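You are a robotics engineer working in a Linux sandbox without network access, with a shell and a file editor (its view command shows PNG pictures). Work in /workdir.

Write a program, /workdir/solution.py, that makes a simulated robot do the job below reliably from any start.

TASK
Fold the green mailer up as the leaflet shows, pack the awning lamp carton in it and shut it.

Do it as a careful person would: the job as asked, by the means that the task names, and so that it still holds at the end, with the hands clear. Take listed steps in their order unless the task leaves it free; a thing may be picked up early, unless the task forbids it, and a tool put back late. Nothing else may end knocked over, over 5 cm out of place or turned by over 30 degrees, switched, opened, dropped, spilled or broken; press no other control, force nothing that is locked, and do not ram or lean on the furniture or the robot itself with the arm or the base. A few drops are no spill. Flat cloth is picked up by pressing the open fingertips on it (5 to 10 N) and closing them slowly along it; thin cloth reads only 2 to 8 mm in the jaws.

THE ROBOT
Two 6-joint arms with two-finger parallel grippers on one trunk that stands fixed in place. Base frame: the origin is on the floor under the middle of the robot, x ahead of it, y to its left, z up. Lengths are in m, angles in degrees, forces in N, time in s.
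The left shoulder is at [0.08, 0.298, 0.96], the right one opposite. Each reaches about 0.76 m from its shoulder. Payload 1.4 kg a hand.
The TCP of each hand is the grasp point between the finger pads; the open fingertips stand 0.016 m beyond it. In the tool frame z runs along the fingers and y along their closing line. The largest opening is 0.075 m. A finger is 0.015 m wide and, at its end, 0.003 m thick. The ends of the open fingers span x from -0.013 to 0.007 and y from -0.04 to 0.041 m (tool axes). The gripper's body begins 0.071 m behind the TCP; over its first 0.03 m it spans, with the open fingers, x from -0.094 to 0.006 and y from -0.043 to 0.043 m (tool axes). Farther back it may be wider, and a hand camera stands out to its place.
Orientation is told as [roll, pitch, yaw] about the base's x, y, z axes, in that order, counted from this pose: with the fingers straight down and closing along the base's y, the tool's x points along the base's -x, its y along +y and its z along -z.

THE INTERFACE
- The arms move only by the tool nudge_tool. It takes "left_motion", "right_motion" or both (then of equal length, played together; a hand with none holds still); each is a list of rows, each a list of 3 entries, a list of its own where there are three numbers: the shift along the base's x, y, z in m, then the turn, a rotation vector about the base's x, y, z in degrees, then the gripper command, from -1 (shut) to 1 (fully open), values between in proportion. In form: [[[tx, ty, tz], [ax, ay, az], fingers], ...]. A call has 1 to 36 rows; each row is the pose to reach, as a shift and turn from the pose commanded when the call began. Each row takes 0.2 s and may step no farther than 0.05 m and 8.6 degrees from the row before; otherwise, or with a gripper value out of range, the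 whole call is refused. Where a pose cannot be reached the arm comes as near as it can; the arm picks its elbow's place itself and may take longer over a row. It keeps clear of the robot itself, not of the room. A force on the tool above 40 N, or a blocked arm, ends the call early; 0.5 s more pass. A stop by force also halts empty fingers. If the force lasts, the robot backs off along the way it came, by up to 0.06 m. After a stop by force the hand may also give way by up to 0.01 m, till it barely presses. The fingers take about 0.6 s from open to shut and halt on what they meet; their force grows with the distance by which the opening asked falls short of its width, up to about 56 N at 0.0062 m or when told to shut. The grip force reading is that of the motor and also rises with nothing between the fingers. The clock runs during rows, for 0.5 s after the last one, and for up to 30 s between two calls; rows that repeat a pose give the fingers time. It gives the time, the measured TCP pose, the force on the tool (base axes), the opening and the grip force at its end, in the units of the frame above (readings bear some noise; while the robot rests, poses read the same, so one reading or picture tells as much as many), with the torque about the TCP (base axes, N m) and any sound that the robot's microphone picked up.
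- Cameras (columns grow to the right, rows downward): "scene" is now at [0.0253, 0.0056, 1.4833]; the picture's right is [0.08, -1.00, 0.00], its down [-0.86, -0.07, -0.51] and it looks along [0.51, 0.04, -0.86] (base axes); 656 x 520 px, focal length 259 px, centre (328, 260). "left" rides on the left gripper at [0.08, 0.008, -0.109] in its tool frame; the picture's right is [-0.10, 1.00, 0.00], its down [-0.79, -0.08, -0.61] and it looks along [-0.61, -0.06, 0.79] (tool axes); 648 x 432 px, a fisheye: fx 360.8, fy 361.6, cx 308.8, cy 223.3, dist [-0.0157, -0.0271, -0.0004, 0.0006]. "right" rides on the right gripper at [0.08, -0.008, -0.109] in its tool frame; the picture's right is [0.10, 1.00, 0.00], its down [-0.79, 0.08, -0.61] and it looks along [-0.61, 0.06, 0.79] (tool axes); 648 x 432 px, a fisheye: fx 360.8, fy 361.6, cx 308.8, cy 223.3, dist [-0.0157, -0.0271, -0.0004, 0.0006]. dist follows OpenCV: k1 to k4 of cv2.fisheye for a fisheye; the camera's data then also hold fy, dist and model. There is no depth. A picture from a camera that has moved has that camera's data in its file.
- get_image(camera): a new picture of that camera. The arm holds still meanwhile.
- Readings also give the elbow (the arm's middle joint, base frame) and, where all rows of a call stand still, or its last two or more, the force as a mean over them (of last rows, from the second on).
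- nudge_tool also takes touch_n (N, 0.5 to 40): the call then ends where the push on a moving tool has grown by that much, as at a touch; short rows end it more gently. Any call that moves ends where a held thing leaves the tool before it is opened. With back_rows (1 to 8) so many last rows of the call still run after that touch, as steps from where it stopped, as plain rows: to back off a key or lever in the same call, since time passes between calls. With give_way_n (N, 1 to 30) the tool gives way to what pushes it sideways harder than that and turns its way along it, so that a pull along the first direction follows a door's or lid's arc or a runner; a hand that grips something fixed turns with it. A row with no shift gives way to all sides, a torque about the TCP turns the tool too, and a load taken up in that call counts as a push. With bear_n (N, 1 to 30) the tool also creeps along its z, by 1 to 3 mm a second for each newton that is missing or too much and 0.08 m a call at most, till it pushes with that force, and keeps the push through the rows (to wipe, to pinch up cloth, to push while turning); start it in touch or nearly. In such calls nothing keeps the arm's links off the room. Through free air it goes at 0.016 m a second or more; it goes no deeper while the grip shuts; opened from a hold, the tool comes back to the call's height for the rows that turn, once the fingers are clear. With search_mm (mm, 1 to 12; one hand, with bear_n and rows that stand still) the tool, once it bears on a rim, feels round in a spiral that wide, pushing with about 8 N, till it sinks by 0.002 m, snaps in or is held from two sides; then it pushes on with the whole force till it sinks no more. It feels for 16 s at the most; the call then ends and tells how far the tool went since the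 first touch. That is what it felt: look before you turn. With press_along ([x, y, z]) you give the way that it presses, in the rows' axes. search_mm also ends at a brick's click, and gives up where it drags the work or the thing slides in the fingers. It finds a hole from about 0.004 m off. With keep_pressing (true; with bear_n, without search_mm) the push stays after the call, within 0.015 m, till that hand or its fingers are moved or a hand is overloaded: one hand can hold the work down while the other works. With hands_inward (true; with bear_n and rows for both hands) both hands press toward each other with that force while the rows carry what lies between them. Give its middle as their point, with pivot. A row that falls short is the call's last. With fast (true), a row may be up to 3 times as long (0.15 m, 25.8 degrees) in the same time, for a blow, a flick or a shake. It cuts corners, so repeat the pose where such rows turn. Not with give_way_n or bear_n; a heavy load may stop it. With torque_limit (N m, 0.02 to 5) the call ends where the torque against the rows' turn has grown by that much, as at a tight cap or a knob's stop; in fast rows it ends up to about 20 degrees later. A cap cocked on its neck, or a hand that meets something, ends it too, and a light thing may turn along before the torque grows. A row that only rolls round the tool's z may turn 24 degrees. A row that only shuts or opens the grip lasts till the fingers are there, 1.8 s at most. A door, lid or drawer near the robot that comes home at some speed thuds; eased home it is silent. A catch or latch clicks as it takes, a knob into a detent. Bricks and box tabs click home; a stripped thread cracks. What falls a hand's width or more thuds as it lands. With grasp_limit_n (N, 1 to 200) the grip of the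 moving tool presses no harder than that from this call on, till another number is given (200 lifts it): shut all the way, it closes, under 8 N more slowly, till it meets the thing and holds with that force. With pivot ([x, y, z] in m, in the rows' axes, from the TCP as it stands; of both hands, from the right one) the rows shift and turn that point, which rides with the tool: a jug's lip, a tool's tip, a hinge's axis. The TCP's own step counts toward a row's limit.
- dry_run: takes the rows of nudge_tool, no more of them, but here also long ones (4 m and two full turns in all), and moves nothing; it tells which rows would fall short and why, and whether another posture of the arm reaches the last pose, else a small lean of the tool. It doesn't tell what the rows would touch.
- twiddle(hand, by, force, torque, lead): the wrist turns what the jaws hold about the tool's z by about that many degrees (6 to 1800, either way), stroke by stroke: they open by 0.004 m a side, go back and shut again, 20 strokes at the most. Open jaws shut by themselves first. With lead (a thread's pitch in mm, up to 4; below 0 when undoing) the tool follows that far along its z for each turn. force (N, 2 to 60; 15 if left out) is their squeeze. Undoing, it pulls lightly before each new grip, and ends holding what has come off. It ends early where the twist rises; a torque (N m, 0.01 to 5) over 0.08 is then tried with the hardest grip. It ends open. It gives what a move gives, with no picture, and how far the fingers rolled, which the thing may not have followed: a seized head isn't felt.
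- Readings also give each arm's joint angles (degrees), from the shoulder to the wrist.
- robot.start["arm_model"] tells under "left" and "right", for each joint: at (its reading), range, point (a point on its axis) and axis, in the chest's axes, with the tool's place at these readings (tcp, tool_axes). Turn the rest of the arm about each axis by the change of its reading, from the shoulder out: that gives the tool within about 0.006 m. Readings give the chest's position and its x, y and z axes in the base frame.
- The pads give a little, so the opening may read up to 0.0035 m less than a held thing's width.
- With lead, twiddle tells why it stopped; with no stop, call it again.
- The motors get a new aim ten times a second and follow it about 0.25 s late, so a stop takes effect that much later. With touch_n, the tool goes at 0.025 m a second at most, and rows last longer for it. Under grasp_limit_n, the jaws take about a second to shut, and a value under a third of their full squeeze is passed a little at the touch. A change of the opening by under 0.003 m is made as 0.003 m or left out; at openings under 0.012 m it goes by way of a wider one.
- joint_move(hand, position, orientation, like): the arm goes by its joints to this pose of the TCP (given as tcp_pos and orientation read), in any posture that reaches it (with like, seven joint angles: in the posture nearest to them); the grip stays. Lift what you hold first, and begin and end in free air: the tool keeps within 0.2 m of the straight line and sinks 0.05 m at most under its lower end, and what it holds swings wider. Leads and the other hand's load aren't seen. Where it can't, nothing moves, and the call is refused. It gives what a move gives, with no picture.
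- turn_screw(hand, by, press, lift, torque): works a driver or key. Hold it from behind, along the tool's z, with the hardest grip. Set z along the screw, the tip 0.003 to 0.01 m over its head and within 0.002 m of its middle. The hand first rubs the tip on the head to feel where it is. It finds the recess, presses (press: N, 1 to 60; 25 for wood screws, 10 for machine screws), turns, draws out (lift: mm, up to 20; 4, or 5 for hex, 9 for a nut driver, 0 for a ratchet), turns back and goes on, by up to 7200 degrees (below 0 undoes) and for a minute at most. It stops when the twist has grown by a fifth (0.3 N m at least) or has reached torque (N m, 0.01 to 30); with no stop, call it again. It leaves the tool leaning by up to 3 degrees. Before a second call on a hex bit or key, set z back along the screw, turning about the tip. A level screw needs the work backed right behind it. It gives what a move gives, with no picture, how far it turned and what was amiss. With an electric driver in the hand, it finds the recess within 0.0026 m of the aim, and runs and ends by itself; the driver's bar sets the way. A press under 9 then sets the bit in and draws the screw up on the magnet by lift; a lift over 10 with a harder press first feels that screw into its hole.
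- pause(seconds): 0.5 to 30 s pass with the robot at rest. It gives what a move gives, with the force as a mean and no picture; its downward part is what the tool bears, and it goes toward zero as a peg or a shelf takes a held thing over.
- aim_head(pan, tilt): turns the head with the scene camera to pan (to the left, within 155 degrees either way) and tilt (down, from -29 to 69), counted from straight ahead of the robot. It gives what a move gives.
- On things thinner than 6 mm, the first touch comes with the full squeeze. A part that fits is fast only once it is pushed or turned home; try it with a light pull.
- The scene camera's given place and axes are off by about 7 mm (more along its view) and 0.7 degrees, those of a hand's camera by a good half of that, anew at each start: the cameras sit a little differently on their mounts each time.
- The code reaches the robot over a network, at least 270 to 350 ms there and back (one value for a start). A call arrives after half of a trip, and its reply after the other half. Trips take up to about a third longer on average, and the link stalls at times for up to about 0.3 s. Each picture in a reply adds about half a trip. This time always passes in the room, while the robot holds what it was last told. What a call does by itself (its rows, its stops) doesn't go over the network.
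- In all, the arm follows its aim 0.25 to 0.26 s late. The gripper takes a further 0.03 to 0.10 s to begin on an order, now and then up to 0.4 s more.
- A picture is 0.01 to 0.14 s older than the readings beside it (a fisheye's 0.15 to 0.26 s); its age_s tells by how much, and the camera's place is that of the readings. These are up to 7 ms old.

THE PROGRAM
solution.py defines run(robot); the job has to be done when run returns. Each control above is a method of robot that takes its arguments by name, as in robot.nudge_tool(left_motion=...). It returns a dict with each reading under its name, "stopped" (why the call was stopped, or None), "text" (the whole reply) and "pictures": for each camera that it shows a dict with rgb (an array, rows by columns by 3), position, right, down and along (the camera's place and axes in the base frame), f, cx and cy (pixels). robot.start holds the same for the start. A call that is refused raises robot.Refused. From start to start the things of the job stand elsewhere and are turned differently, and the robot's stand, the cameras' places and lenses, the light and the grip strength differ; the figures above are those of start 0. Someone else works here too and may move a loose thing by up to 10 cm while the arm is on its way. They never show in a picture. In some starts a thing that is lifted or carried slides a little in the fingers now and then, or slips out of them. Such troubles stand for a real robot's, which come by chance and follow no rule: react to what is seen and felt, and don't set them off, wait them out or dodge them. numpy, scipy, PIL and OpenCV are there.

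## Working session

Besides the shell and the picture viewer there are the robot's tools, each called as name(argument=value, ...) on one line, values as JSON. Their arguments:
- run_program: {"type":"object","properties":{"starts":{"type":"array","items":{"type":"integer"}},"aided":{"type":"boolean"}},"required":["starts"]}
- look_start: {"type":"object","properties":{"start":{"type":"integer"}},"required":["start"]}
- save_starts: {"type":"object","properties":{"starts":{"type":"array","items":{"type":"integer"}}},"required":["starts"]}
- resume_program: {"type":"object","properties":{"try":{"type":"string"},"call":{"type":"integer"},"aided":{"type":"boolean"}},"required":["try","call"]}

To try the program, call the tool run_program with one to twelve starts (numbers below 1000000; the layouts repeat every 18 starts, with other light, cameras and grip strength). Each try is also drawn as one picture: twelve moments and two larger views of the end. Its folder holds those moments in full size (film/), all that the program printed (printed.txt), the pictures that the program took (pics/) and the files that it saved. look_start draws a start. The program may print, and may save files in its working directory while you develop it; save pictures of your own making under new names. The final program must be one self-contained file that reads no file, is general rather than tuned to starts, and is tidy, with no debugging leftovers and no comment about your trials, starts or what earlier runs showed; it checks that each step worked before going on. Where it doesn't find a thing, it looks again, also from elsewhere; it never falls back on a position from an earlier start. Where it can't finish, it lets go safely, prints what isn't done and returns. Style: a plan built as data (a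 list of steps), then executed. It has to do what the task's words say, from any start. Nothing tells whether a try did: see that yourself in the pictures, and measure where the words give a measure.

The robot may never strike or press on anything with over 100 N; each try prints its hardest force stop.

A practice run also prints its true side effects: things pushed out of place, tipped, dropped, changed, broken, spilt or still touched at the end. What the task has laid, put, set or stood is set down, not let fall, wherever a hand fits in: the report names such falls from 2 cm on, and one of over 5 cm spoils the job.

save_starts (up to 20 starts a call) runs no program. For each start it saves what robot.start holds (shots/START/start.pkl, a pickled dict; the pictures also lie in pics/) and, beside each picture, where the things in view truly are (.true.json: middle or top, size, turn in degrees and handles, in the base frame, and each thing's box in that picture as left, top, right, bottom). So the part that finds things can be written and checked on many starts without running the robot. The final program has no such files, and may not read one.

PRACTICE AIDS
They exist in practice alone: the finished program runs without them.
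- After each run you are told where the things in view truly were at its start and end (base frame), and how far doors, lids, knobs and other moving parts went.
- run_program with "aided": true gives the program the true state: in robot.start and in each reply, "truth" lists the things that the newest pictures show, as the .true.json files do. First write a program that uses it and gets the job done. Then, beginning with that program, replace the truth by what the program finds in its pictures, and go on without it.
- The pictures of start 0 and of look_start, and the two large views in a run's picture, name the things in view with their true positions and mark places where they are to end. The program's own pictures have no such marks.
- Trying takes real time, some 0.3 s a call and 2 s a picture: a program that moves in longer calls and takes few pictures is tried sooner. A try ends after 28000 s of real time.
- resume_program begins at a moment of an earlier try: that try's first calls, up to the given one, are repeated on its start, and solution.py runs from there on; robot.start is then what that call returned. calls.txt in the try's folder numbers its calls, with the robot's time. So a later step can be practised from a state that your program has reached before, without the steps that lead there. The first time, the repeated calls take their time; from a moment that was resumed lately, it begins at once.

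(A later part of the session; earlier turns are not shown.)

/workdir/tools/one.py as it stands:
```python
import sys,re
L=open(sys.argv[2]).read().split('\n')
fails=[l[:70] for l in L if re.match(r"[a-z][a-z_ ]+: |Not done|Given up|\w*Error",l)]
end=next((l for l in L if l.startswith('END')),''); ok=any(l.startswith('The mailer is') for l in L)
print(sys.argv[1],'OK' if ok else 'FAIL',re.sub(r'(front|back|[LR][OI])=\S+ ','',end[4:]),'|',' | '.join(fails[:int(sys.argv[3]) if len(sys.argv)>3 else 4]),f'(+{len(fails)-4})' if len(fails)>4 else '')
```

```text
truly, at the end (base frame, m): green mailer left wall top middle [0.396, 0.24, 0.805], turned to 85.2 degrees (shut 90.0, open 0.0); green mailer left outer wall middle [0.398, 0.243, 0.773], turned to 89.6 degrees (shut 90.0, open 0.0); green mailer left inner wall middle [0.395, 0.236, 0.774], turned to 94.2 degrees (shut 90.0, open 0.0); green mailer left lid wing middle [0.391, 0.228, 0.779], turned to 103.0 degrees (shut 90.0, open 0.0); green mailer front wall middle [0.293, 0.171, 0.773], turned to 89.4 degrees (shut 90.0, open 0.0); green mailer tuck flap middle [0.296, 0.169, 0.772], turned to 88.1 degrees (shut 90.0, open 0.0); green mailer lid middle [0.355, 0.143, 0.802], turned to 91.5 degrees (shut 90.0, open 0.0)
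truly, parts that move: green mailer front wall turns from 90 (shut) to 0 (open) degrees: 0 at the start, 0 to 158.9 on the way, 89.4 at the end; green mailer left front ear turns from 90 (shut) to 0 (open) degrees: -0 at the start, -71.5 to 172 on the way, 89.6 at the end; green mailer left outer wall turns from 90 (shut) to 0 (open) degrees: 0 at the start, 0 to 96.3 on the way, 89.6 at the end; green mailer left wall top turns from 90 (shut) to 0 (open) degrees: 0 at the start, -0.3 to 99.3 on the way, 85.2 at the end; green mailer left inner wall turns from 90 (shut) to 0 (open) degrees: 0 at the start, 0 to 111.3 on the way, 94.2 at the end; green mailer right front ear turns from 90 (shut) to 0 (open) degrees: -0 at the start, -71.5 to 172 on the way, 89.6 at the end; green mailer back wall turns from 90 (shut) to 0 (open) degrees: -0 at the start, -0.1 to 91.2 on the way, 90.6 at the end; green mailer left back ear turns from 90 (shut) to 0 (open) degrees: 0 at the start, 0 to 169.1 on the way, 89.6 at the end

start 131: the program ran to its end; ended at 947 s after 451 calls; force stops 0; side effects: none; picture: runs/043_start131/film.png
truly, at the start (base frame, m): green mailer middle [0.271, 0.166, 0.741], turned -77.0 degrees; awning lamp carton middle [0.522, -0.092, 0.756], turned 15.0 degrees; green mailer inside top [0.275, 0.167, 0.743], turned -77.0 degrees; green mailer left outer wall middle [0.239, 0.303, 0.741], turned to 0.0 degrees (shut 90.0, open 0.0); green mailer left back ear middle [0.335, 0.319, 0.741], turned to 0.0 degrees (shut 90.0, open 0.0); green mailer left wall top middle [0.232, 0.337, 0.741], turned to 0.0 degrees (shut 90.0, open 0.0); green mailer left inner wall middle [0.224, 0.37, 0.741], turned to 0.0 degrees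 (shut 90.0, open 0.0); green mailer back wall middle [0.366, 0.188, 0.741], turned to -0.0 degrees (shut 90.0, open 0.0); green mailer left front ear middle [0.146, 0.276, 0.741], turned to -0.0 degrees (shut 90.0, open 0.0); green mailer left lid wing middle [0.435, 0.327, 0.741], turned to 0.0 degrees (shut 90.0, open 0.0); green mailer front wall middle [0.175, 0.144, 0.741], turned to 0.0 degrees (shut 90.0, open 0.0); green mailer lid middle [0.46, 0.21, 0.741], turned to -0.0 degrees (shut 90.0, open 0.0); drill bit middle [0.415, -0.16, 0.743], turned -7.0 degrees; green mailer right back ear middle [0.395, 0.056, 0.741], turned to 0.0 degrees (shut 90.0, open 0.0); green mailer right outer wall middle [0.302, 0.03, 0.741], turned to 0.0 degrees (shut 90.0, open 0.0); green mailer tuck flap middle [0.551, 0.23, 0.741], turned to -0.0 degrees (shut 90.0, open 0.0)
truly, at the end (base frame, m): green mailer left wall top middle [0.396, 0.251, 0.805], turned to 89.3 degrees (shut 90.0, open 0.0); green mailer left outer wall middle [0.397, 0.254, 0.773], turned to 89.6 degrees (shut 90.0, open 0.0); green mailer left inner wall middle [0.395, 0.248, 0.774], turned to 90.0 degrees (shut 90.0, open 0.0); green mailer left lid wing middle [0.392, 0.239, 0.779], turned to 102.9 degrees (shut 90.0, open 0.0); green mailer front wall middle [0.297, 0.176, 0.773], turned to 89.4 degrees (shut 90.0, open 0.0); green mailer lid middle [0.36, 0.153, 0.802], turned to 91.4 degrees (shut 90.0, open 0.0); drill bit middle [0.415, -0.16, 0.743], turned -7.0 degrees
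truly, parts that move: green mailer left outer wall turns from 90 (shut) to 0 (open) degrees: 0 at the start, 0 to 93.5 on the way, 89.6 at the end; green mailer left back ear turns from 90 (shut) to 0 (open) degrees: 0 at the start, 0 to 171.6 on the way, 89.6 at the end; green mailer left wall top turns from 90 (shut) to 0 (open) degrees: 0 at the start, -0.2 to 98.8 on the way, 89.3 at the end; green mailer left inner wall turns from 90 (shut) to 0 (open) degrees: 0 at the start, 0 to 106.2 on the way, 90 at the end; green mailer back wall turns from 90 (shut) to 0 (open) degrees: -0 at the start, -0.5 to 91.2 on the way, 90.7 at the end; green mailer left front ear turns from 90 (shut) to 0 (open) degrees: -0 at the start, -27.9 to 172 on the way, 89.6 at the end; green mailer left lid wing turns from 90 (shut) to 0 (open) degrees: 0 at the start, 0 to 172 on the way, 102.9 at the end; green mailer front wall turns from 90 (shut) to 0 (open) degrees: 0 at the start, 0 to 147 on the way, 89.4 at the end

start 134: the program ran to its end; ended at 1019 s after 463 calls; force stops 0; side effects: none; picture: runs/043_start134/film.png
truly, at the start (base frame, m): green mailer middle [0.274, 0.272, 0.741], turned -112.0 degrees; awning lamp carton middle [0.669, -0.167, 0.756], turned 47.0 degrees; green mailer inside top [0.278, 0.27, 0.743], turned -112.0 degrees; green mailer back wall middle [0.365, 0.235, 0.741], turned to -0.0 degrees (shut 90.0, open 0.0); green mailer front wall middle [0.183, 0.308, 0.741], turned to 0.0 degrees (shut 90.0, open 0.0); green mailer left outer wall middle [0.326, 0.402, 0.741], turned to 0.0 degrees (shut 90.0, open 0.0); green mailer right outer wall middle [0.222, 0.142, 0.741], turned to 0.0 degrees (shut 90.0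, open 0.0); green mailer left back ear middle [0.414, 0.361, 0.741], turned to 0.0 degrees (shut 90.0, open 0.0); green mailer right back ear middle [0.313, 0.111, 0.741], turned to 0.0 degrees (shut 90.0, open 0.0); green mailer left wall top middle [0.339, 0.434, 0.741], turned to 0.0 degrees (shut 90.0, open 0.0); green mailer lid middle [0.454, 0.199, 0.741], turned to -0.0 degrees (shut 90.0, open 0.0); green mailer left front ear middle [0.235, 0.433, 0.741], turned to -0.0 degrees (shut 90.0, open 0.0); green mailer right wall top middle [0.209, 0.11, 0.741], turned to 0.0 degrees (shut 90.0, open 0.0); green mailer right front ear middle [0.134, 0.183, 0.741], turned to -0.0 degrees (shut 90.0, open 0.0); green mailer left inner wall middle [0.352, 0.466, 0.741], turned to 0.0 degrees (shut 90.0, open 0.0); green mailer left lid wing middle [0.501, 0.31, 0.741], turned to 0.0 degrees (shut 90.0, open 0.0)
truly, at the end (base frame, m): green mailer middle [0.363, 0.17, 0.741], turned -103.0 degrees; green mailer left wall top middle [0.387, 0.272, 0.804], turned to 93.4 degrees (shut 90.0, open 0.0); green mailer left outer wall middle [0.388, 0.275, 0.773], turned to 89.6 degrees (shut 90.0, open 0.0); green mailer left inner wall middle [0.386, 0.268, 0.773], turned to 86.0 degrees (shut 90.0, open 0.0); green mailer left lid wing middle [0.384, 0.259, 0.779], turned to 103.0 degrees (shut 90.0, open 0.0); green mailer front wall middle [0.298, 0.185, 0.773], turned to 89.4 degrees (shut 90.0, open 0.0); green mailer lid middle [0.363, 0.169, 0.802], turned to 91.3 degrees (shut 90.0, open 0.0)
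truly, parts that move: green mailer back wall turns from 90 (shut) to 0 (open) degrees: -0 at the start, -0.5 to 91.2 on the way, 90.7 at the end; green mailer front wall turns from 90 (shut) to 0 (open) degrees: 0 at the start, 0 to 146.2 on the way, 89.4 at the end; green mailer left outer wall turns from 90 (shut) to 0 (open) degrees: 0 at the start, -0.1 to 96 on the way, 89.6 at the end; green mailer right outer wall turns from 90 (shut) to 0 (open) degrees: 0 at the start, 0 to 93.7 on the way, 89.6 at the end; green mailer left back ear turns from 90 (shut) to 0 (open) degrees: 0 at the start, 0 to 172 on the way, 89.6 at the end; green mailer right back ear turns from 90 (shut) to 0 (open) degrees: 0 at the start, 0 to 170.9 on the way, 89.6 at the end; green mailer left wall top turns from 90 (shut) to 0 (open) degrees: 0 at the start, -0.2 to 94.9 on the way, 93.4 at the end; green mailer lid turns from 90 (shut) to 0 (open) degrees: -0 at the start, -20.9 to 91.3 on the way, 91.3 at the end

start 135: the program ran to its end; ended at 936 s after 445 calls; force stops 0; side effects: none; picture: runs/043_start135/film.png
truly, at the start (base frame, m): green mailer middle [0.292, 0.256, 0.741], turned -86.0 degrees; awning lamp carton middle [0.645, -0.24, 0.756], turned -47.0 degrees; green mailer inside top [0.296, 0.256, 0.743], turned -86.0 degrees; green mailer back wall middle [0.39, 0.263, 0.741], turned to -0.0 degrees (shut 90.0, open 0.0); green mailer left outer wall middle [0.282, 0.396, 0.741], turned to 0.0 degrees (shut 90.0, open 0.0); green mailer front wall middle [0.194, 0.25, 0.741], turned to 0.0 degrees (shut 90.0, open 0.0); green mailer left back ear middle [0.379, 0.397, 0.741], turned to 0.0 degrees (shut 90.0, open 0.0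); green mailer left wall top middle [0.28, 0.431, 0.741], turned to 0.0 degrees (shut 90.0, open 0.0); green mailer right outer wall middle [0.301, 0.116, 0.741], turned to 0.0 degrees (shut 90.0, open 0.0); green mailer lid middle [0.486, 0.269, 0.741], turned to -0.0 degrees (shut 90.0, open 0.0); green mailer right back ear middle [0.397, 0.128, 0.741], turned to 0.0 degrees (shut 90.0, open 0.0); green mailer left front ear middle [0.186, 0.384, 0.741], turned to -0.0 degrees (shut 90.0, open 0.0); green mailer left inner wall middle [0.278, 0.465, 0.741], turned to 0.0 degrees (shut 90.0, open 0.0); green mailer left lid wing middle [0.479, 0.389, 0.741], turned to 0.0 degrees (shut 90.0, open 0.0); green mailer right wall top middle [0.303, 0.082, 0.741], turned to 0.0 degrees (shut 90.0, open 0.0); green mailer right front ear middle [0.204, 0.115, 0.741], turned to -0.0 degrees (shut 90.0, open 0.0)
truly, at the end (base frame, m): green mailer middle [0.376, 0.148, 0.741], turned -107.0 degrees; green mailer left wall top middle [0.406, 0.249, 0.804], turned to 93.5 degrees (shut 90.0, open 0.0); green mailer left outer wall middle [0.407, 0.252, 0.773], turned to 89.6 degrees (shut 90.0, open 0.0); green mailer left inner wall middle [0.405, 0.245, 0.773], turned to 85.8 degrees (shut 90.0, open 0.0); green mailer left lid wing middle [0.402, 0.236, 0.779], turned to 103.0 degrees (shut 90.0, open 0.0); green mailer front wall middle [0.312, 0.167, 0.773], turned to 89.4 degrees (shut 90.0, open 0.0); green mailer tuck flap middle [0.315, 0.166, 0.772], turned to 88.1 degrees (shut 90.0, open 0.0); green mailer lid middle [0.377, 0.148, 0.802], turned to 91.5 degrees (shut 90.0, open 0.0)
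truly, parts that move: green mailer back wall turns from 90 (shut) to 0 (open) degrees: -0 at the start, -0.7 to 91.2 on the way, 90.6 at the end; green mailer left outer wall turns from 90 (shut) to 0 (open) degrees: 0 at the start, -0.2 to 95.4 on the way, 89.6 at the end; green mailer front wall turns from 90 (shut) to 0 (open) degrees: 0 at the start, 0 to 147.4 on the way, 89.4 at the end; green mailer left back ear turns from 90 (shut) to 0 (open) degrees: 0 at the start, 0 to 171.3 on the way, 89.6 at the end; green mailer left wall top turns from 90 (shut) to 0 (open) degrees: 0 at the start, -0.2 to 97.6 on the way, 93.5 at the end; green mailer right outer wall turns from 90 (shut) to 0 (open) degrees: 0 at the start, 0 to 93.8 on the way, 89.6 at the end; green mailer lid turns from 90 (shut) to 0 (open) degrees: -0 at the start, -21.5 to 91.5 on the way, 91.5 at the end; green mailer right back ear turns from 90 (shut) to 0 (open) degrees: 0 at the start, 0 to 172 on the way, 89.6 at the end

start 136: the program ran to its end; ended at 1086 s after 497 calls; force stops 0; side effects: none; picture: runs/043_start136/film.png
truly, at the start (base frame, m): green mailer middle [0.277, 0.268, 0.741], turned -63.0 degrees; awning lamp carton middle [0.519, 0.036, 0.756], turned 37.0 degrees; green mailer inside top [0.281, 0.27, 0.743], turned -63.0 degrees; green mailer left back ear middle [0.301, 0.432, 0.741], turned to 0.0 degrees (shut 90.0, open 0.0); green mailer left outer wall middle [0.213, 0.392, 0.741], turned to 0.0 degrees (shut 90.0, open 0.0); green mailer left wall top middle [0.197, 0.423, 0.741], turned to 0.0 degrees (shut 90.0, open 0.0); green mailer left inner wall middle [0.181, 0.454, 0.741], turned to 0.0 degrees (shut 90.0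, open 0.0); green mailer back wall middle [0.365, 0.313, 0.741], turned to -0.0 degrees (shut 90.0, open 0.0); green mailer left lid wing middle [0.396, 0.465, 0.741], turned to 0.0 degrees (shut 90.0, open 0.0); green mailer left front ear middle [0.13, 0.343, 0.741], turned to -0.0 degrees (shut 90.0, open 0.0); green mailer lid middle [0.45, 0.357, 0.741], turned to -0.0 degrees (shut 90.0, open 0.0); green mailer front wall middle [0.191, 0.223, 0.741], turned to 0.0 degrees (shut 90.0, open 0.0); green mailer right back ear middle [0.425, 0.193, 0.741], turned to 0.0 degrees (shut 90.0, open 0.0); green mailer tuck flap middle [0.533, 0.4, 0.741], turned to -0.0 degrees (shut 90.0, open 0.0); green mailer right outer wall middle [0.342, 0.143, 0.741], turned to 0.0 degrees (shut 90.0, open 0.0); green mailer right lid wing middle [0.507, 0.251, 0.741], turned to 0.0 degrees (shut 90.0, open 0.0)
truly, at the end (base frame, m): green mailer left wall top middle [0.394, 0.243, 0.804], turned to 93.4 degrees (shut 90.0, open 0.0); green mailer left outer wall middle [0.395, 0.246, 0.773], turned to 89.6 degrees (shut 90.0, open 0.0); green mailer left inner wall middle [0.393, 0.239, 0.773], turned to 86.0 degrees (shut 90.0, open 0.0); green mailer left lid wing middle [0.389, 0.23, 0.779], turned to 103.0 degrees (shut 90.0, open 0.0); green mailer front wall middle [0.293, 0.17, 0.773], turned to 89.4 degrees (shut 90.0, open 0.0); green mailer tuck flap middle [0.296, 0.168, 0.772], turned to 88.1 degrees (shut 90.0, open 0.0); green mailer lid middle [0.356, 0.145, 0.802], turned to 91.5 degrees (shut 90.0, open 0.0)
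truly, parts that move: green mailer left back ear turns from 90 (shut) to 0 (open) degrees: 0 at the start, 0 to 170.8 on the way, 89.6 at the end; green mailer left outer wall turns from 90 (shut) to 0 (open) degrees: 0 at the start, 0 to 94.6 on the way, 89.6 at the end; green mailer left wall top turns from 90 (shut) to 0 (open) degrees: 0 at the start, -0.2 to 94.8 on the way, 93.4 at the end; green mailer left inner wall turns from 90 (shut) to 0 (open) degrees: 0 at the start, 0 to 110 on the way, 86 at the end; green mailer back wall turns from 90 (shut) to 0 (open) degrees: -0 at the start, -0.5 to 91.2 on the way, 90.6 at the end; green mailer left lid wing turns from 90 (shut) to 0 (open) degrees: 0 at the start, 0 to 172 on the way, 103 at the end; green mailer left front ear turns from 90 (shut) to 0 (open) degrees: -0 at the start, -31.4 to 172 on the way, 89.6 at the end; green mailer lid turns from 90 (shut) to 0 (open) degrees: -0 at the start, -21.8 to 91.5 on the way, 91.5 at the end

start 137: the program ran to its end; ended at 978 s after 469 calls; force stops 0; side effects: none; picture: runs/043_start137/film.png
truly, at the start (base frame, m): green mailer middle [0.288, 0.057, 0.741], turned -103.0 degrees; awning lamp carton middle [0.482, -0.116, 0.759], turned -83.0 degrees; green mailer inside top [0.291, 0.056, 0.743], turned -103.0 degrees; green mailer left outer wall middle [0.319, 0.194, 0.742], turned to -0.0 degrees (shut 90.0, open 0.0); green mailer left wall top middle [0.327, 0.228, 0.742], turned to -0.0 degrees (shut 90.0, open 0.0); green mailer left front ear middle [0.224, 0.211, 0.742], turned to -0.0 degrees (shut 90.0, open 0.0); green mailer left back ear middle [0.412, 0.167, 0.741], turned to 0.0 degrees (shut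 90.0, open 0.0); green mailer front wall middle [0.192, 0.08, 0.742], turned to 0.0 degrees (shut 90.0, open 0.0); green mailer left inner wall middle [0.335, 0.261, 0.742], turned to -0.0 degrees (shut 90.0, open 0.0); green mailer back wall middle [0.383, 0.035, 0.741], turned to -0.0 degrees (shut 90.0, open 0.0); green mailer left lid wing middle [0.506, 0.131, 0.741], turned to 0.0 degrees (shut 90.0, open 0.0); green mailer lid middle [0.477, 0.013, 0.741], turned to -0.0 degrees (shut 90.0, open 0.0); green mailer right outer wall middle [0.256, -0.079, 0.741], turned to 0.0 degrees (shut 90.0, open 0.0); green mailer right front ear middle [0.163, -0.052, 0.741], turned to 0.0 degrees (shut 90.0, open 0.0); green mailer right back ear middle [0.351, -0.096, 0.741], turned to 0.0 degrees (shut 90.0, open 0.0); green mailer right wall top middle [0.248, -0.113, 0.741], turned to -0.0 degrees (shut 90.0, open 0.0)
truly, at the end (base frame, m): green mailer middle [0.383, 0.225, 0.741], turned -95.0 degrees; awning lamp carton middle [0.353, -0.286, 0.756], turned -179.0 degrees; green mailer inside top [0.387, 0.225, 0.743], turned -95.0 degrees; green mailer left inner wall middle [0.4, 0.42, 0.791], turned to 14.1 degrees (shut 90.0, open 0.0); green mailer left wall top middle [0.397, 0.393, 0.77], turned to 1.1 degrees (shut 90.0, open 0.0); green mailer left front ear middle [0.354, 0.333, 0.773], turned to 90.5 degrees (shut 90.0, open 0.0); green mailer left outer wall middle [0.395, 0.362, 0.755], turned to 25.0 degrees (shut 90.0, open 0.0); green mailer front wall middle [0.315, 0.231, 0.773], turned to 88.1 degrees (shut 90.0, open 0.0); green mailer left back ear middle [0.459, 0.327, 0.784], turned to 83.7 degrees (shut 90.0, open 0.0); green mailer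 left lid wing middle [0.553, 0.332, 0.831], turned to 0.1 degrees (shut 90.0, open 0.0); drill bit middle [0.415, -0.21, 0.743], turned -7.0 degrees; green mailer back wall middle [0.471, 0.218, 0.764], turned to 44.9 degrees (shut 90.0, open 0.0)
truly, parts that move: green mailer left outer wall turns from 90 (shut) to 0 (open) degrees: -0 at the start, -0 to 96.1 on the way, 25 at the end; green mailer left wall top turns from 90 (shut) to 0 (open) degrees: -0 at the start, -0.3 to 11.4 on the way, 1.1 at the end; green mailer left front ear turns from 90 (shut) to 0 (open) degrees: -0 at the start, -34.1 to 172 on the way, 90.5 at the end; green mailer left back ear turns from 90 (shut) to 0 (open) degrees: 0 at the start, 0 to 171.3 on the way, 83.7 at the end; green mailer front wall turns from 90 (shut) to 0 (open) degrees: 0 at the start, 0 to 148.4 on the way, 88.1 at the end; green mailer left inner wall turns from 90 (shut) to 0 (open) degrees: -0 at the start, -0 to 35.4 on the way, 14.1 at the end; green mailer back wall turns from 90 (shut) to 0 (open) degrees: -0 at the start, -0.5 to 90.1 on the way, 44.9 at the end; green mailer left lid wing turns from 90 (shut) to 0 (open) degrees: 0 at the start, 0 to 0.1 on the way, 0.1 at the end

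start 138: the program ran to its end; ended at 1047 s after 493 calls; force stops 2, the hardest at 56 N; side effects: spare mailer left back ear is still touched; spare mailer right side is still touched; spare mailer right inner is still touched; picture: runs/043_start138/film.png
truly, at the start (base frame, m): green mailer middle [0.322, 0.23, 0.741], turned -70.0 degrees; awning lamp carton middle [0.543, 0.039, 0.756], turned -152.0 degrees; green mailer inside top [0.326, 0.232, 0.743], turned -70.0 degrees; green mailer left outer wall middle [0.275, 0.362, 0.741], turned to 0.0 degrees (shut 90.0, open 0.0); green mailer left back ear middle [0.367, 0.39, 0.741], turned to 0.0 degrees (shut 90.0, open 0.0); green mailer back wall middle [0.414, 0.264, 0.741], turned to -0.0 degrees (shut 90.0, open 0.0); green mailer left wall top middle [0.263, 0.395, 0.741], turned to 0.0 degrees (shut 90.0, open 0.0); green mailer left front ear middle [0.185, 0.324, 0.741], turned to -0.0 degrees (shut 90.0, open 0.0); green mailer left inner wall middle [0.251, 0.427, 0.741], turned to 0.0 degrees (shut 90.0, open 0.0); green mailer front wall middle [0.23, 0.197, 0.741], turned to 0.0 degrees (shut 90.0, open 0.0); green mailer left lid wing middle [0.466, 0.41, 0.741], turned to 0.0 degrees (shut 90.0, open 0.0); green mailer lid middle [0.505, 0.296, 0.741], turned to -0.0 degrees (shut 90.0, open 0.0); green mailer right outer wall middle [0.37, 0.099, 0.741], turned to 0.0 degrees (shut 90.0, open 0.0); green mailer right back ear middle [0.459, 0.136, 0.741], turned to 0.0 degrees (shut 90.0, open 0.0); green mailer right front ear middle [0.277, 0.071, 0.741], turned to -0.0 degrees (shut 90.0, open 0.0); green mailer right wall top middle [0.382, 0.066, 0.741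], turned to 0.0 degrees (shut 90.0, open 0.0)
truly, at the end (base frame, m): green mailer middle [0.379, 0.248, 0.741], turned -107.0 degrees; awning lamp carton middle [0.349, -0.237, 0.756], turned 180.0 degrees; green mailer inside top [0.383, 0.247, 0.743], turned -107.0 degrees; green mailer left back ear middle [0.447, 0.339, 0.773], turned to 86.3 degrees (shut 90.0, open 0.0); green mailer right wall top middle [0.344, 0.139, 0.807], turned to 39.5 degrees (shut 90.0, open 0.0); green mailer left outer wall middle [0.42, 0.379, 0.755], turned to 24.5 degrees (shut 90.0, open 0.0); green mailer right front ear middle [0.31, 0.159, 0.774], turned to 88.7 degrees (shut 90.0, open 0.0); green mailer right inner wall middle [0.353, 0.166, 0.794], turned to 88.9 degrees (shut 90.0, open 0.0); green mailer right outer wall middle [0.345, 0.141, 0.773], turned to 82.3 degrees (shut 90.0, open 0.0); green mailer left front ear middle [0.374, 0.361, 0.774], turned to 88.4 degrees (shut 90.0, open 0.0); green mailer left wall top middle [0.43, 0.409, 0.769], turned to 1.1 degrees (shut 90.0, open 0.0); green mailer right back ear middle [0.383, 0.137, 0.773], turned to 89.3 degrees (shut 90.0, open 0.0); green mailer left inner wall middle [0.438, 0.435, 0.791], turned to 14.5 degrees (shut 90.0, open 0.0); green mailer left lid wing middle [0.483, 0.342, 0.871], turned to 0.1 degrees (shut 90.0, open 0.0); green mailer back wall middle [0.443, 0.228, 0.773], turned to 88.4 degrees (shut 90.0, open 0.0); green mailer right lid wing middle [0.411, 0.112, 0.871], turned to -1.3 degrees (shut 90.0, open 0.0)
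truly, parts that move: green mailer left outer wall turns from 90 (shut) to 0 (open) degrees: 0 at the start, 0 to 96.7 on the way, 24.5 at the end; green mailer left back ear turns from 90 (shut) to 0 (open) degrees: 0 at the start, 0 to 171.1 on the way, 86.3 at the end; green mailer back wall turns from 90 (shut) to 0 (open) degrees: -0 at the start, -0.5 to 90.2 on the way, 88.4 at the end; green mailer left wall top turns from 90 (shut) to 0 (open) degrees: 0 at the start, -0.3 to 10 on the way, 1.1 at the end; green mailer left front ear turns from 90 (shut) to 0 (open) degrees: -0 at the start, -25.2 to 172 on the way, 88.4 at the end; green mailer left inner wall turns from 90 (shut) to 0 (open) degrees: 0 at the start, 0 to 32.2 on the way, 14.5 at the end; green mailer front wall turns from 90 (shut) to 0 (open) degrees: 0 at the start, 0 to 145.4 on the way, 86.3 at the end; green mailer left lid wing turns from 90 (shut) to 0 (open) degrees: 0 at the start, 0 to 0.1 on the way, 0.1 at the end

start 141: the program ran to its end; ended at 1092 s after 508 calls; force stops 0; side effects: none; picture: runs/043_start141/film.png
truly, at the start (base frame, m): green mailer middle [0.406, 0.091, 0.741], turned -52.0 degrees; awning lamp carton middle [0.728, -0.151, 0.756], turned 116.0 degrees; green mailer inside top [0.409, 0.093, 0.743], turned -52.0 degrees; green mailer left outer wall middle [0.32, 0.201, 0.741], turned to 0.0 degrees (shut 90.0, open 0.0); green mailer left wall top middle [0.299, 0.229, 0.741], turned to 0.0 degrees (shut 90.0, open 0.0); green mailer left back ear middle [0.4, 0.256, 0.741], turned to 0.0 degrees (shut 90.0, open 0.0); green mailer left inner wall middle [0.278, 0.256, 0.741], turned to 0.0 degrees (shut 90.0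, open 0.0); green mailer left front ear middle [0.247, 0.138, 0.741], turned to -0.0 degrees (shut 90.0, open 0.0); green mailer back wall middle [0.483, 0.151, 0.741], turned to -0.0 degrees (shut 90.0, open 0.0); green mailer front wall middle [0.329, 0.031, 0.741], turned to 0.0 degrees (shut 90.0, open 0.0); green mailer left lid wing middle [0.487, 0.306, 0.741], turned to 0.0 degrees (shut 90.0, open 0.0); green mailer lid middle [0.56, 0.21, 0.741], turned to -0.0 degrees (shut 90.0, open 0.0); green mailer right outer wall middle [0.492, -0.02, 0.741], turned to 0.0 degrees (shut 90.0, open 0.0); green mailer right back ear middle [0.565, 0.043, 0.741], turned to 0.0 degrees (shut 90.0, open 0.0); green mailer right front ear middle [0.412, -0.075, 0.741], turned to -0.0 degrees (shut 90.0, open 0.0); green mailer right wall top middle [0.513, -0.048, 0.741], turned to 0.0 degrees (shut 90.0, open 0.0)
truly, at the end (base frame, m): green mailer left wall top middle [0.413, 0.239, 0.804], turned to 91.1 degrees (shut 90.0, open 0.0); green mailer left outer wall middle [0.415, 0.242, 0.773], turned to 89.6 degrees (shut 90.0, open 0.0); green mailer left inner wall middle [0.412, 0.236, 0.773], turned to 88.2 degrees (shut 90.0, open 0.0); green mailer left lid wing middle [0.408, 0.227, 0.779], turned to 103.0 degrees (shut 90.0, open 0.0); green mailer front wall middle [0.312, 0.167, 0.773], turned to 89.4 degrees (shut 90.0, open 0.0); green mailer lid middle [0.375, 0.141, 0.802], turned to 91.3 degrees (shut 90.0, open 0.0)
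truly, parts that move: green mailer left outer wall turns from 90 (shut) to 0 (open) degrees: 0 at the start, 0 to 94 on the way, 89.6 at the end; green mailer left wall top turns from 90 (shut) to 0 (open) degrees: 0 at the start, -0.2 to 98.6 on the way, 91.1 at the end; green mailer left back ear turns from 90 (shut) to 0 (open) degrees: 0 at the start, 0 to 172 on the way, 89.6 at the end; green mailer left inner wall turns from 90 (shut) to 0 (open) degrees: 0 at the start, 0 to 110.9 on the way, 88.2 at the end; green mailer left front ear turns from 90 (shut) to 0 (open) degrees: -0 at the start, -70.5 to 172 on the way, 89.6 at the end; green mailer back wall turns from 90 (shut) to 0 (open) degrees: -0 at the start, -0 to 91.2 on the way, 90.8 at the end; green mailer front wall turns from 90 (shut) to 0 (open) degrees: 0 at the start, 0 to 158.6 on the way, 89.4 at the end; green mailer left lid wing turns from 90 (shut) to 0 (open) degrees: 0 at the start, 0 to 172 on the way, 103 at the end

start 143: the program ran to its end; ended at 1045 s after 474 calls; force stops 0; side effects: none; picture: runs/043_start143/film.png
truly, at the start (base frame, m): green mailer middle [0.394, 0.292, 0.741], turned -61.0 degrees; awning lamp carton middle [0.653, -0.022, 0.756], turned 143.0 degrees; green mailer inside top [0.398, 0.294, 0.743], turned -61.0 degrees; green mailer front wall middle [0.308, 0.245, 0.741], turned to 0.0 degrees (shut 90.0, open 0.0); green mailer left front ear middle [0.245, 0.364, 0.741], turned to -0.0 degrees (shut 90.0, open 0.0); green mailer left outer wall middle [0.327, 0.415, 0.741], turned to 0.0 degrees (shut 90.0, open 0.0); green mailer left wall top middle [0.311, 0.445, 0.741], turned to 0.0 degrees (shut 90.0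, open 0.0); green mailer right front ear middle [0.374, 0.127, 0.741], turned to -0.0 degrees (shut 90.0, open 0.0); green mailer left inner wall middle [0.294, 0.475, 0.741], turned to 0.0 degrees (shut 90.0, open 0.0); green mailer back wall middle [0.481, 0.339, 0.741], turned to -0.0 degrees (shut 90.0, open 0.0); green mailer right outer wall middle [0.461, 0.169, 0.741], turned to 0.0 degrees (shut 90.0, open 0.0); green mailer left back ear middle [0.415, 0.456, 0.741], turned to 0.0 degrees (shut 90.0, open 0.0); green mailer right wall top middle [0.478, 0.138, 0.741], turned to 0.0 degrees (shut 90.0, open 0.0); green mailer right back ear middle [0.544, 0.22, 0.741], turned to 0.0 degrees (shut 90.0, open 0.0); green mailer right inner wall middle [0.494, 0.108, 0.741], turned to 0.0 degrees (shut 90.0, open 0.0); green mailer lid middle [0.565, 0.385, 0.741], turned to -0.0 degrees (shut 90.0, open 0.0)
truly, at the end (base frame, m): green mailer middle [0.348, 0.141, 0.741], turned -112.0 degrees; green mailer left wall top middle [0.387, 0.238, 0.804], turned to 93.4 degrees (shut 90.0, open 0.0); green mailer left outer wall middle [0.388, 0.241, 0.773], turned to 89.6 degrees (shut 90.0, open 0.0); green mailer left inner wall middle [0.385, 0.235, 0.773], turned to 85.9 degrees (shut 90.0, open 0.0); green mailer left lid wing middle [0.382, 0.226, 0.779], turned to 103.0 degrees (shut 90.0, open 0.0); green mailer front wall middle [0.286, 0.165, 0.773], turned to 89.4 degrees (shut 90.0, open 0.0); green mailer lid middle [0.348, 0.14, 0.802], turned to 91.3 degrees (shut 90.0, open 0.0)
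truly, parts that move: green mailer front wall turns from 90 (shut) to 0 (open) degrees: 0 at the start, 0 to 157.6 on the way, 89.4 at the end; green mailer left front ear turns from 90 (shut) to 0 (open) degrees: -0 at the start, -67.3 to 172 on the way, 89.6 at the end; green mailer left outer wall turns from 90 (shut) to 0 (open) degrees: 0 at the start, -0.1 to 95.6 on the way, 89.6 at the end; green mailer left wall top turns from 90 (shut) to 0 (open) degrees: 0 at the start, -0.3 to 98.5 on the way, 93.4 at the end; green mailer right front ear turns from 90 (shut) to 0 (open) degrees: -0 at the start, -67.3 to 172 on the way, 89.6 at the end; green mailer left inner wall turns from 90 (shut) to 0 (open) degrees: 0 at the start, 0 to 108.1 on the way, 85.9 at the end; green mailer back wall turns from 90 (shut) to 0 (open) degrees: -0 at the start, -0.5 to 91.2 on the way, 90.7 at the end; green mailer right outer wall turns from 90 (shut) to 0 (open) degrees: 0 at the start, 0 to 93.1 on the way, 89.6 at the end
```

```bash
cd /workdir; for d in runs/043_start*; do python3 tools/one.py ${d#runs/043_start} $d/log.txt | cut -c1-420; done; echo; cut -c1-330 /tmp/batch.txt
```

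```text
126 OK LW=103 lid=91 RW=103 flap=88 carton [2,-4,19] 164 1040s | fold_wing: the right wing has slipped | pack: something has been moved 
127 FAIL RW=0 LW=0 lid=-0 flap=0 carton [430,84,16] -101 558s | hold_front: the right hand was stopped | hold_front: the right hand was stopped | fold the far front ear in: hold_front has not worked | hold_front: the right hand was stopped (+6)
129 OK lid=92 LW=103 flap=88 RW=103 carton [3,12,19] 166 1063s | raise_front: the left hand was stopped | raise the front wall: raise_front has not worked | fold_wing: the right wing has slipped 
130 OK lid=92 LW=103 RW=103 flap=88 carton [4,-2,19] 165 1010s | fold_wing: the right wing has slipped | pack: the right hand was stopped 
131 OK LW=103 lid=91 flap=88 RW=103 carton [7,2,19] 166 947s | fold_wing: the right wing has slipped 
134 OK lid=91 LW=103 RW=103 flap=88 carton [-2,-4,19] 164 1019s | fold_wing: the right wing has slipped 
135 OK lid=92 LW=103 flap=88 RW=103 carton [3,-7,19] 164 936s | fold_wing: the right wing has slipped 
136 OK LW=103 lid=92 flap=88 RW=102 carton [5,-4,19] 165 1086s | fold the far front ear in: fold_outer_wall has not worked | fold_wing: the right wing has slipped 
137 FAIL LW=0 lid=-2 RW=-1 flap=1 carton [512,15,16] -84 978s | lock_wall: the right tabs have not clicked | lock_wall: the right tabs have not clicked | roll the far side wall in: lock_wall has not worked | lock_wall: the right hand was stopped (+6)
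138 FAIL LW=0 lid=-1 RW=-1 flap=-0 carton [473,113,16] -73 1046s | raise_front: the right hand was stopped | fold the far front ear in: fold_front_ear has not worked | lock_wall: the right tabs have not clicked | lock_wall: the left hand was stopped (+8)
141 OK LW=103 lid=91 flap=88 RW=103 carton [3,0,19] -16 1092s | lock_wall: the right tabs have not clicked | fold_wing: the right wing has slipped 
143 OK lid=91 LW=103 flap=88 RW=103 carton [6,-5,19] -16 1045s | set_aside: the carton has slipped from the jaws | fold_wing: the right wing has slipped | pack: something has been moved 

0 OK lid=92 flap=88 LW=100 RW=101 carton [-1,-15,19] 179 824s |  
1 FAIL lid=-8 flap=58 LW=103 RW=100 carton [466,-34,16] -132 1002s | fold the tuck flap and the far wing: fold_wing has not worked | fold the tuck flap and the far wing: fold_wing has not worked | fold the tuck flap and the far wing: fold_wing has not worked | Not done: fold the tuck flap and the far wing; pack the carton; shut 
2 OK lid=92 flap=88 LW=100 RW=102 carton [4,-15,19] 0 885s |  
3 OK lid=92 flap=88 LW=100 RW=104 carton [4,-7,19] -179 908s | fold_front_ear: the left hand was stopped | fold_front_ear: the left hand was stopped | fold the near front ear in: fold_front_ear has not worked 
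4 FAIL lid=0 flap=0 LW=0 RW=0 carton [194,408,16] 29 160s | drag: the jaws have missed the card | drag: the jaws have missed the card | lay the blank out and start its side panels: drag has not worked | drag: the jaws have missed the card (+6)
5 OK lid=91 flap=88 LW=99 RW=103 carton [2,-8,19] 162 968s | lock_wall: the left hand was stopped | fold_wing: the left wing has slipped | fold_wing: the left wing has slipped | fold the near wing: fold_wing has not worked (+1)
6 OK lid=92 flap=88 LW=100 RW=100 carton [0,-11,19] -10 857s | fold_flap: the jaws have missed the card 
7 OK lid=91 flap=88 LW=99 RW=100 carton [4,-9,19] 172 855s |  
8 OK lid=92 flap=88 LW=101 RW=102 carton [2,-13,19] 170 856s | fold_flap: the jaws have missed the card 
9 OK lid=91 flap=88 LW=102 RW=103 carton [3,-15,19] 179 826s |  
10 OK lid=54 flap=53 LW=101 RW=101 carton [1,-23,19] 178 997s | shut the lid: close_lid has not worked | close_lid: something has been moved | shut the lid: close_lid has not worked 
11 OK lid=92 flap=88 LW=99 RW=102 carton [3,-7,19] -18 951s | fold_wing: the right wing has slipped | fold_wing: the right wing has slipped | fold_wing: the right wing has slipped | fold the tuck flap and the far wing: fold_wing has not worked 
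12 OK lid=91 flap=88 LW=99 RW=103 carton [4,-15,19] 0 851s |  
13 OK lid=92 flap=88 LW=101 RW=102 carton [2,-4,19] 163 868s | fold_flap: the jaws have missed the card 
14 OK lid=91 flap=88 LW=102 RW=102 carton [0,-13,19] -1 852s | fold_flap: the jaws have missed the card 
15 OK lid=92 flap=88 LW=99 RW=99 carton [3,-14,19] -9 858s |  
16 OK lid=92 flap=88 LW=102 RW=103 carton [-1,-5,19] -1 822s |  
17 OK lid=92 flap=88 LW=101 RW=97 carton [1,-14,19] -1 861s |  
```

```bash
cd /workdir; sed -n '/STAGE 5/,$p' runs/043_start137/log.txt | cut -c1-230 | head -120
```

```text
STAGE 5 raise the front wall
== raise_front r [181] 340s @399,174,-88  LT=1 LI=14
    look 183 r [299,146] box[6,15]-1 carton[0,1]+1  
      travel spare -0.006 [np.float64(-0.0), np.float64(0.043)]
    look 188 l [308,230] box[6,15]-1 carton[0,1]+1  
  rocked [191] 364s @401,174,-88 tilt(10, 12) l[-42,168,54]w0 r[4,-131,46]w0 lid=4 flap=3
  under [192] 367s @402,174,-88 tilt(8, 8) l[-42,169,54]w0 r[4,-110,6]w0 back=35
  holds [197] 378s @402,174,-88 l[-3,36,3]w0 r[4,-110,6]w0 front=18 lid=-1
  started [198] 381s @402,174,-88 l[-3,36,4]w0 r[3,-101,25]w0 front=34
  stage 78 short -2 gain 1.0 [199] 382s @402,174,-88 l[-3,36,4]w0 r[3,-64,52]w0 front=76
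  stage 113 short 7 gain 0.93 [200] 384s @402,174,-88 l[-3,36,3]w0 r[6,-49,42]w0 front=97
  stage 148 short 4 gain 1.2 [201] 386s @402,174,-88 l[-3,36,3]w0 r[9,-27,29]w0 LFE=-9 front=140 RFE=-9
  stage 148 short 1 gain 1.32 [202] 389s @402,174,-88 l[-3,36,3]w0 r[9,-25,26]w0 LFE=-24 front=145 RFE=-24
  stage 148 short 0 gain 1.31 [204] 394s @402,174,-88 l[-3,36,3]w0 r[9,-25,25]w0 LFE=-28 RFE=-28
  stage 148 short 0 gain 1.26 [206] 400s @402,174,-88 l[-3,36,3]w0 r[9,-24,25]w0 
  stage 148 short 0 gain 1.2 [208] 410s @402,174,-88 l[-3,36,3]w0 r[9,-24,25]w0 LFE=-32 front=148 RFE=-32
  stage 148 short -1 gain 1.14 [210] 423s @402,174,-88 l[-3,35,3]w0 r[9,-24,25]w0 
    look 213 r [197,185] box[6,14]-1 carton[-3,1]+1  
== stand_by r [215] 429s @402,174,-88  LFE=-17 front=89 RFE=-17
STAGE 6 fold the far front ear in
== hold_front l [216] 434s @402,174,-88  
    look 217 l [487,139] box[6,15]-1 carton[-3,2]+1  
  pinched [221] 445s @402,175,-88 l[-44,-53,39]w2 LFE=-4
  holds [222] 447s @398,174,-88 l[-47,-58,38]w2 front=81
    look 222 l [452,85] box[6,15]-1 carton[2,1]+0 LFE:-17/-4 
== fold_front_ear r [224] 447s @398,174,-88  
    look 226 r [294,241,294,242] box[6,14]-1 carton[0,1]+1 LFE:-17/-4 
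  started [229] 458s @398,174,-88 l[-46,-61,38]w2 r[152,-80,30]w0 RFE=-5
  stage 28 short 1 gain 1.0 [230] 460s @400,176,-87 l[-45,-61,39]w2 r[154,-66,34]w0 RFE=19
  stage 63 short -1 gain 1.01 [231] 462s @402,177,-86 l[-46,-60,38]w2 r[141,-45,40]w0 RFE=61
  stage 98 short -5 gain 0.99 [232] 464s @402,178,-86 l[-45,-60,38]w2 r[116,-28,43]w0 RFE=102
  stage 133 short -4 gain 0.85 [233] 466s @402,178,-86 l[-45,-60,38]w2 r[84,-33,40]w0 RFE=141
  stage 168 short 1 gain 0.7 [234] 468s @402,177,-87 l[-45,-62,38]w2 r[69,-48,38]w0 RFE=172
    look 235 r [331,210] box[7,14]-1 carton[0,1]+0 LFE:-17/-3 
== fold_outer_wall r [237] 471s @401,177,-87  RFE=91
    look 238 r [458,329,458,347] box[7,14]-1 carton[0,1]+0  
  started [241] 482s @401,177,-87 l[-45,-61,38]w2 r[237,1,34]w0 RO=3 RT=4 RI=21
  stage 57 short 5 gain 1.0 [242] 485s @401,178,-87 l[-45,-61,38]w2 r[178,5,85]w0 RO=35 RT=12 RI=33
  stage 92 short -9 gain 1.12 [243] 487s @401,178,-87 l[-45,-61,38]w2 r[108,7,74]w0 RO=95 RFE=128 RBE=98 RT=2 RI=16
    look 244 r [453,183] box[7,15]-1 carton[1,0]+1  
== stand_by r [246] 490s @401,178,-87  RO=45 RFE=91 RBE=90
== release_front l [247] 494s @401,178,-87  
  let go [248] 496s @401,178,-87 l[-79,-54,111]w30 LFE=-10
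== stand_by l [248] 496s @401,178,-87  
STAGE 7 fold the near front ear in
== hold_front r [249] 501s @401,178,-87  
    look 251 r [303,202] box[6,14]-1 carton[0,1]+1  
  pinched [255] 512s @402,178,-87 r[54,-62,42]w2 
  holds [256] 513s @402,178,-87 r[54,-62,41]w2 
    look 256 r [263,162] box[6,14]-1 carton[-2,2]+1  
== fold_front_ear l [258] 513s @402,178,-87  
    look 260 l [225,306] box[6,14]-1 carton[-7,1]+1  
  started [263] 523s @402,178,-87 l[-151,-74,26]w0 r[53,-60,42]w2 LFE=10
  stage 63 short 2 gain 1.0 [264] 526s @404,176,-88 l[-136,-37,37]w0 r[52,-60,42]w2 LFE=56
  stage 98 short -3 gain 1.07 [265] 528s @404,176,-88 l[-104,-24,39]w0 r[52,-60,42]w2 LFE=99
  stage 133 short -3 gain 0.95 [266] 529s @404,176,-88 l[-74,-30,34]w0 r[52,-60,42]w2 LFE=142
  stage 168 short 2 gain 0.83 [267] 531s @404,176,-88 l[-62,-42,29]w0 r[52,-60,42]w2 LFE=172
    look 268 l [246,208] box[6,14]-1 carton[-6,1]+1  
== fold_outer_wall l [270] 534s @404,176,-88  LFE=91
    look 271 l [259,233] box[6,14]-1 carton[-6,3]+1  
  started [274] 545s @404,177,-88 l[-218,8,36]w0 r[53,-60,41]w2 LO=5 LT=6 LI=23
  stage 57 short 8 gain 1.0 [275] 547s @405,176,-89 l[-169,5,84]w0 r[53,-60,41]w2 LO=36 LT=11 LI=30
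  stage 57 short 7 gain 1.23 [276] 549s @405,176,-89 l[-167,6,84]w0 r[53,-60,41]w2 
  stage 92 short -8 gain 1.43 [277] 551s @405,176,-89 l[-96,4,70]w0 r[53,-60,41]w2 LO=96 LT=2 LFE=130 LBE=99 LI=14
    look 278 l [259,163,265,164,263,166] box[5,13]-1 carton[-1,8]-0 front:74/79 RI:25/16 
STAGE 8 roll the far side wall in
== stand_back l [280] 554s @405,176,-89  LO=46 LFE=91 LBE=89
    look 281 l [240,127,241,127,241,127] box[5,13]-0 carton[1,8]-0 front:73/79 RI:24/16 
  pinched [285] 566s @405,178,-88 l[-96,79,43]w2 r[53,-60,41]w2 front=78
  stands (90, 88, 44) [286] 571s @402,180,-87 tilt(1, 0) l[-98,51,24]w2 r[54,-60,41]w2 back=88
== set_front r [286] 571s @402,180,-87 tilt(1, 0)  
  upright 9.4 [287] 572s @403,182,-86 l[-98,52,24]w2 r[56,-59,41]w4 
  upright 1.8 [288] 573s @403,182,-86 l[-98,52,24]w2 r[55,-58,42]w4 
  let go [289] 576s @402,181,-86 l[-98,53,24]w2 r[66,-54,119]w30 
== lock_wall r [289] 576s @402,181,-86  
    look 290 r [427,158,448,155,448,155] box[6,14]-1 carton[2,2]-0 front:74/81 RFE:84/91 RI:20/16 
  over [293] 590s @402,181,-86 l[-98,53,24]w2 r[86,9,73]w58 RO=90 RBE=94 RT=43 RI=37
  half [294] 592s @402,181,-86 l[-98,52,24]w2 r[90,10,50]w42 RFE=94 RT=64 RI=62
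  squeezed [295] 596s @402,181,-86 l[-98,52,24]w2 r[103,11,38]w18 RFE=90 RBE=90 RT=54 RI=112
  hard [296] 598s @402,181,-86 l[-98,52,24]w2 r[106,10,38]w8 RT=57 RI=123
  seat 0 [297] 601s @402,181,-86 l[-98,52,24]w2 r[106,10,36]w10 RT=59 RI=120
  seat 1 [298] 604s @402,181,-86 l[-98,52,24]w2 r[106,10,30]w10 front=83
  seat 2 [300] 609s @402,181,-86 l[-98,52,24]w2 r[106,9,24]w10 
  seat 3 [301] 612s @401,181,-86 l[-97,53,24]w2 r[107,6,14]w9 
  seat 4 [303] 617s @400,181,-86 l[-97,54,24]w2 r[107,4,12]w9 
  seat 5 [304] 620s @400,181,-87 l[-97,52,24]w2 r[107,5,12]w9 
lock_wall: the right tabs have not clicked
    look 306 r [193,157,192,164,187,163] box[5,15]-1 carton[3,3]-0 LFE:96/92 RFE:79/88 RBE:80/90 RT:13/38 RI:-5/86 
== lock_wall r [308] 624s @399,180,-87  RO=83 RT=38 RI=86
      option 8 -0.002
    look 309 r [362,83,354,91,348,93] box[5,15]-1 carton[2,2]+0 LFE:96/92 RO:67/50 RFE:78/88 RBE:104/90 RT:17/32 RI:-13/71 
  over [312] 639s @399,180,-87 l[-98,54,24]w2 r[87,3,67]w57 RO=90 RT=32 RI=71
  half [313] 641s @399,181,-87 l[-97,53,24]w2 r[94,4,39]w42 RO=87 RT=43 RI=95
  squeezed [314] 645s @399,181,-87 l[-97,54,24]w2 r[109,4,24]w8 RO=90 RT=58 RI=122
  seat 0 [315] 648s @399,181,-87 l[-97,54,24]w2 r[108,4,24]w8 
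  seat 1 [316] 652s @400,181,-87 l[-97,53,24]w2 r[108,3,24]w9 RT=61 RI=119
  seat 2 [318] 656s @400,181,-87 l[-97,53,24]w2 r[108,3,20]w10 
  seat 3 [319] 660s @400,181,-87 l[-97,53,24]w2 r[109,0,12]w9 
  seat 4 [321] 664s @400,181,-87 l[-98,53,24]w2 r[108,-1,12]w9 
  seat 5 [322] 667s @400,182,-87 l[-97,53,24]w2 r[109,-1,12]w9 
lock_wall: the right tabs have not clicked
    look 324 r [171,152,173,151,173,147] box[5,14]-1 carton[-2,2]+1 front:75/83 RFE:78/88 RBE:104/90 RT:32/37 RI:63/83 
roll the far side wall in: lock_wall has not worked
  RECOVER [326] 671s @399,181,-87 l[-97,54,24]w2 r[111,-14,64]w25 RO=80 RT=37 RI=83
    look 328  [134,235,241] box[13,15]-1 carton[-2,-5]+1 LO:35/44 back:58/43 RO:57/50 RFE:82/88 RBE:104/85 RI:55/66 
    look 331 lr [567,314,262,566,319,259,566,319,259] box[6,14]-1 carton[-1,1]+1 RBE:91/85 RT:38/30 RI:57/66 
== hold_front r [334] 686s @397,185,-88  back=43 RO=50 RBE=85 RT=30 RI=66
    look 336 r [291,118,275,166,275,166] box[5,14]-1 carton[-3,3]+1 RBE:91/85 RT:38/30 RI:57/66 
  pinched [340] 701s @397,186,-88 r[39,-57,42]w2 
  holds [341] 703s @398,186,-88 r[39,-59,41]w2 front=79
    look 341 r [251,74,251,74] box[5,15]-1 carton[-4,3]+1 RFE:98/88 RBE:91/85 RT:38/30 RI:56/66 
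== stand_back l [343] 703s @398,186,-88  
    look 345 l [227,120,227,120] box[5,15]-1 carton[-3,3]+1 RT:38/30 RI:56/66 
  pinched [349] 714s @399,186,-89 l[-99,73,44]w2 r[41,-60,41]w2 
  stands (90, 80, 48) [350] 719s @397,187,-88 l[-106,47,23]w2 r[41,-59,41]w2 LO=16 LBE=79 back=89
== set_front r [350] 719s @397,187,-88  
  upright 9.4 [351] 721s @397,187,-88 l[-105,47,23]w2 r[42,-52,41]w2 front=88
  let go [352] 723s @397,187,-88 l[-105,47,23]w2 r[70,-48,117]w30 
== lock_wall r [352] 723s @397,187,-88  
    look 353 r [394,131,417,141] box[6,14]-1 carton[2,1]+0 LO:19/15 LBE:92/79 LI:4/14 RT:38/30 RI:56/66 
```

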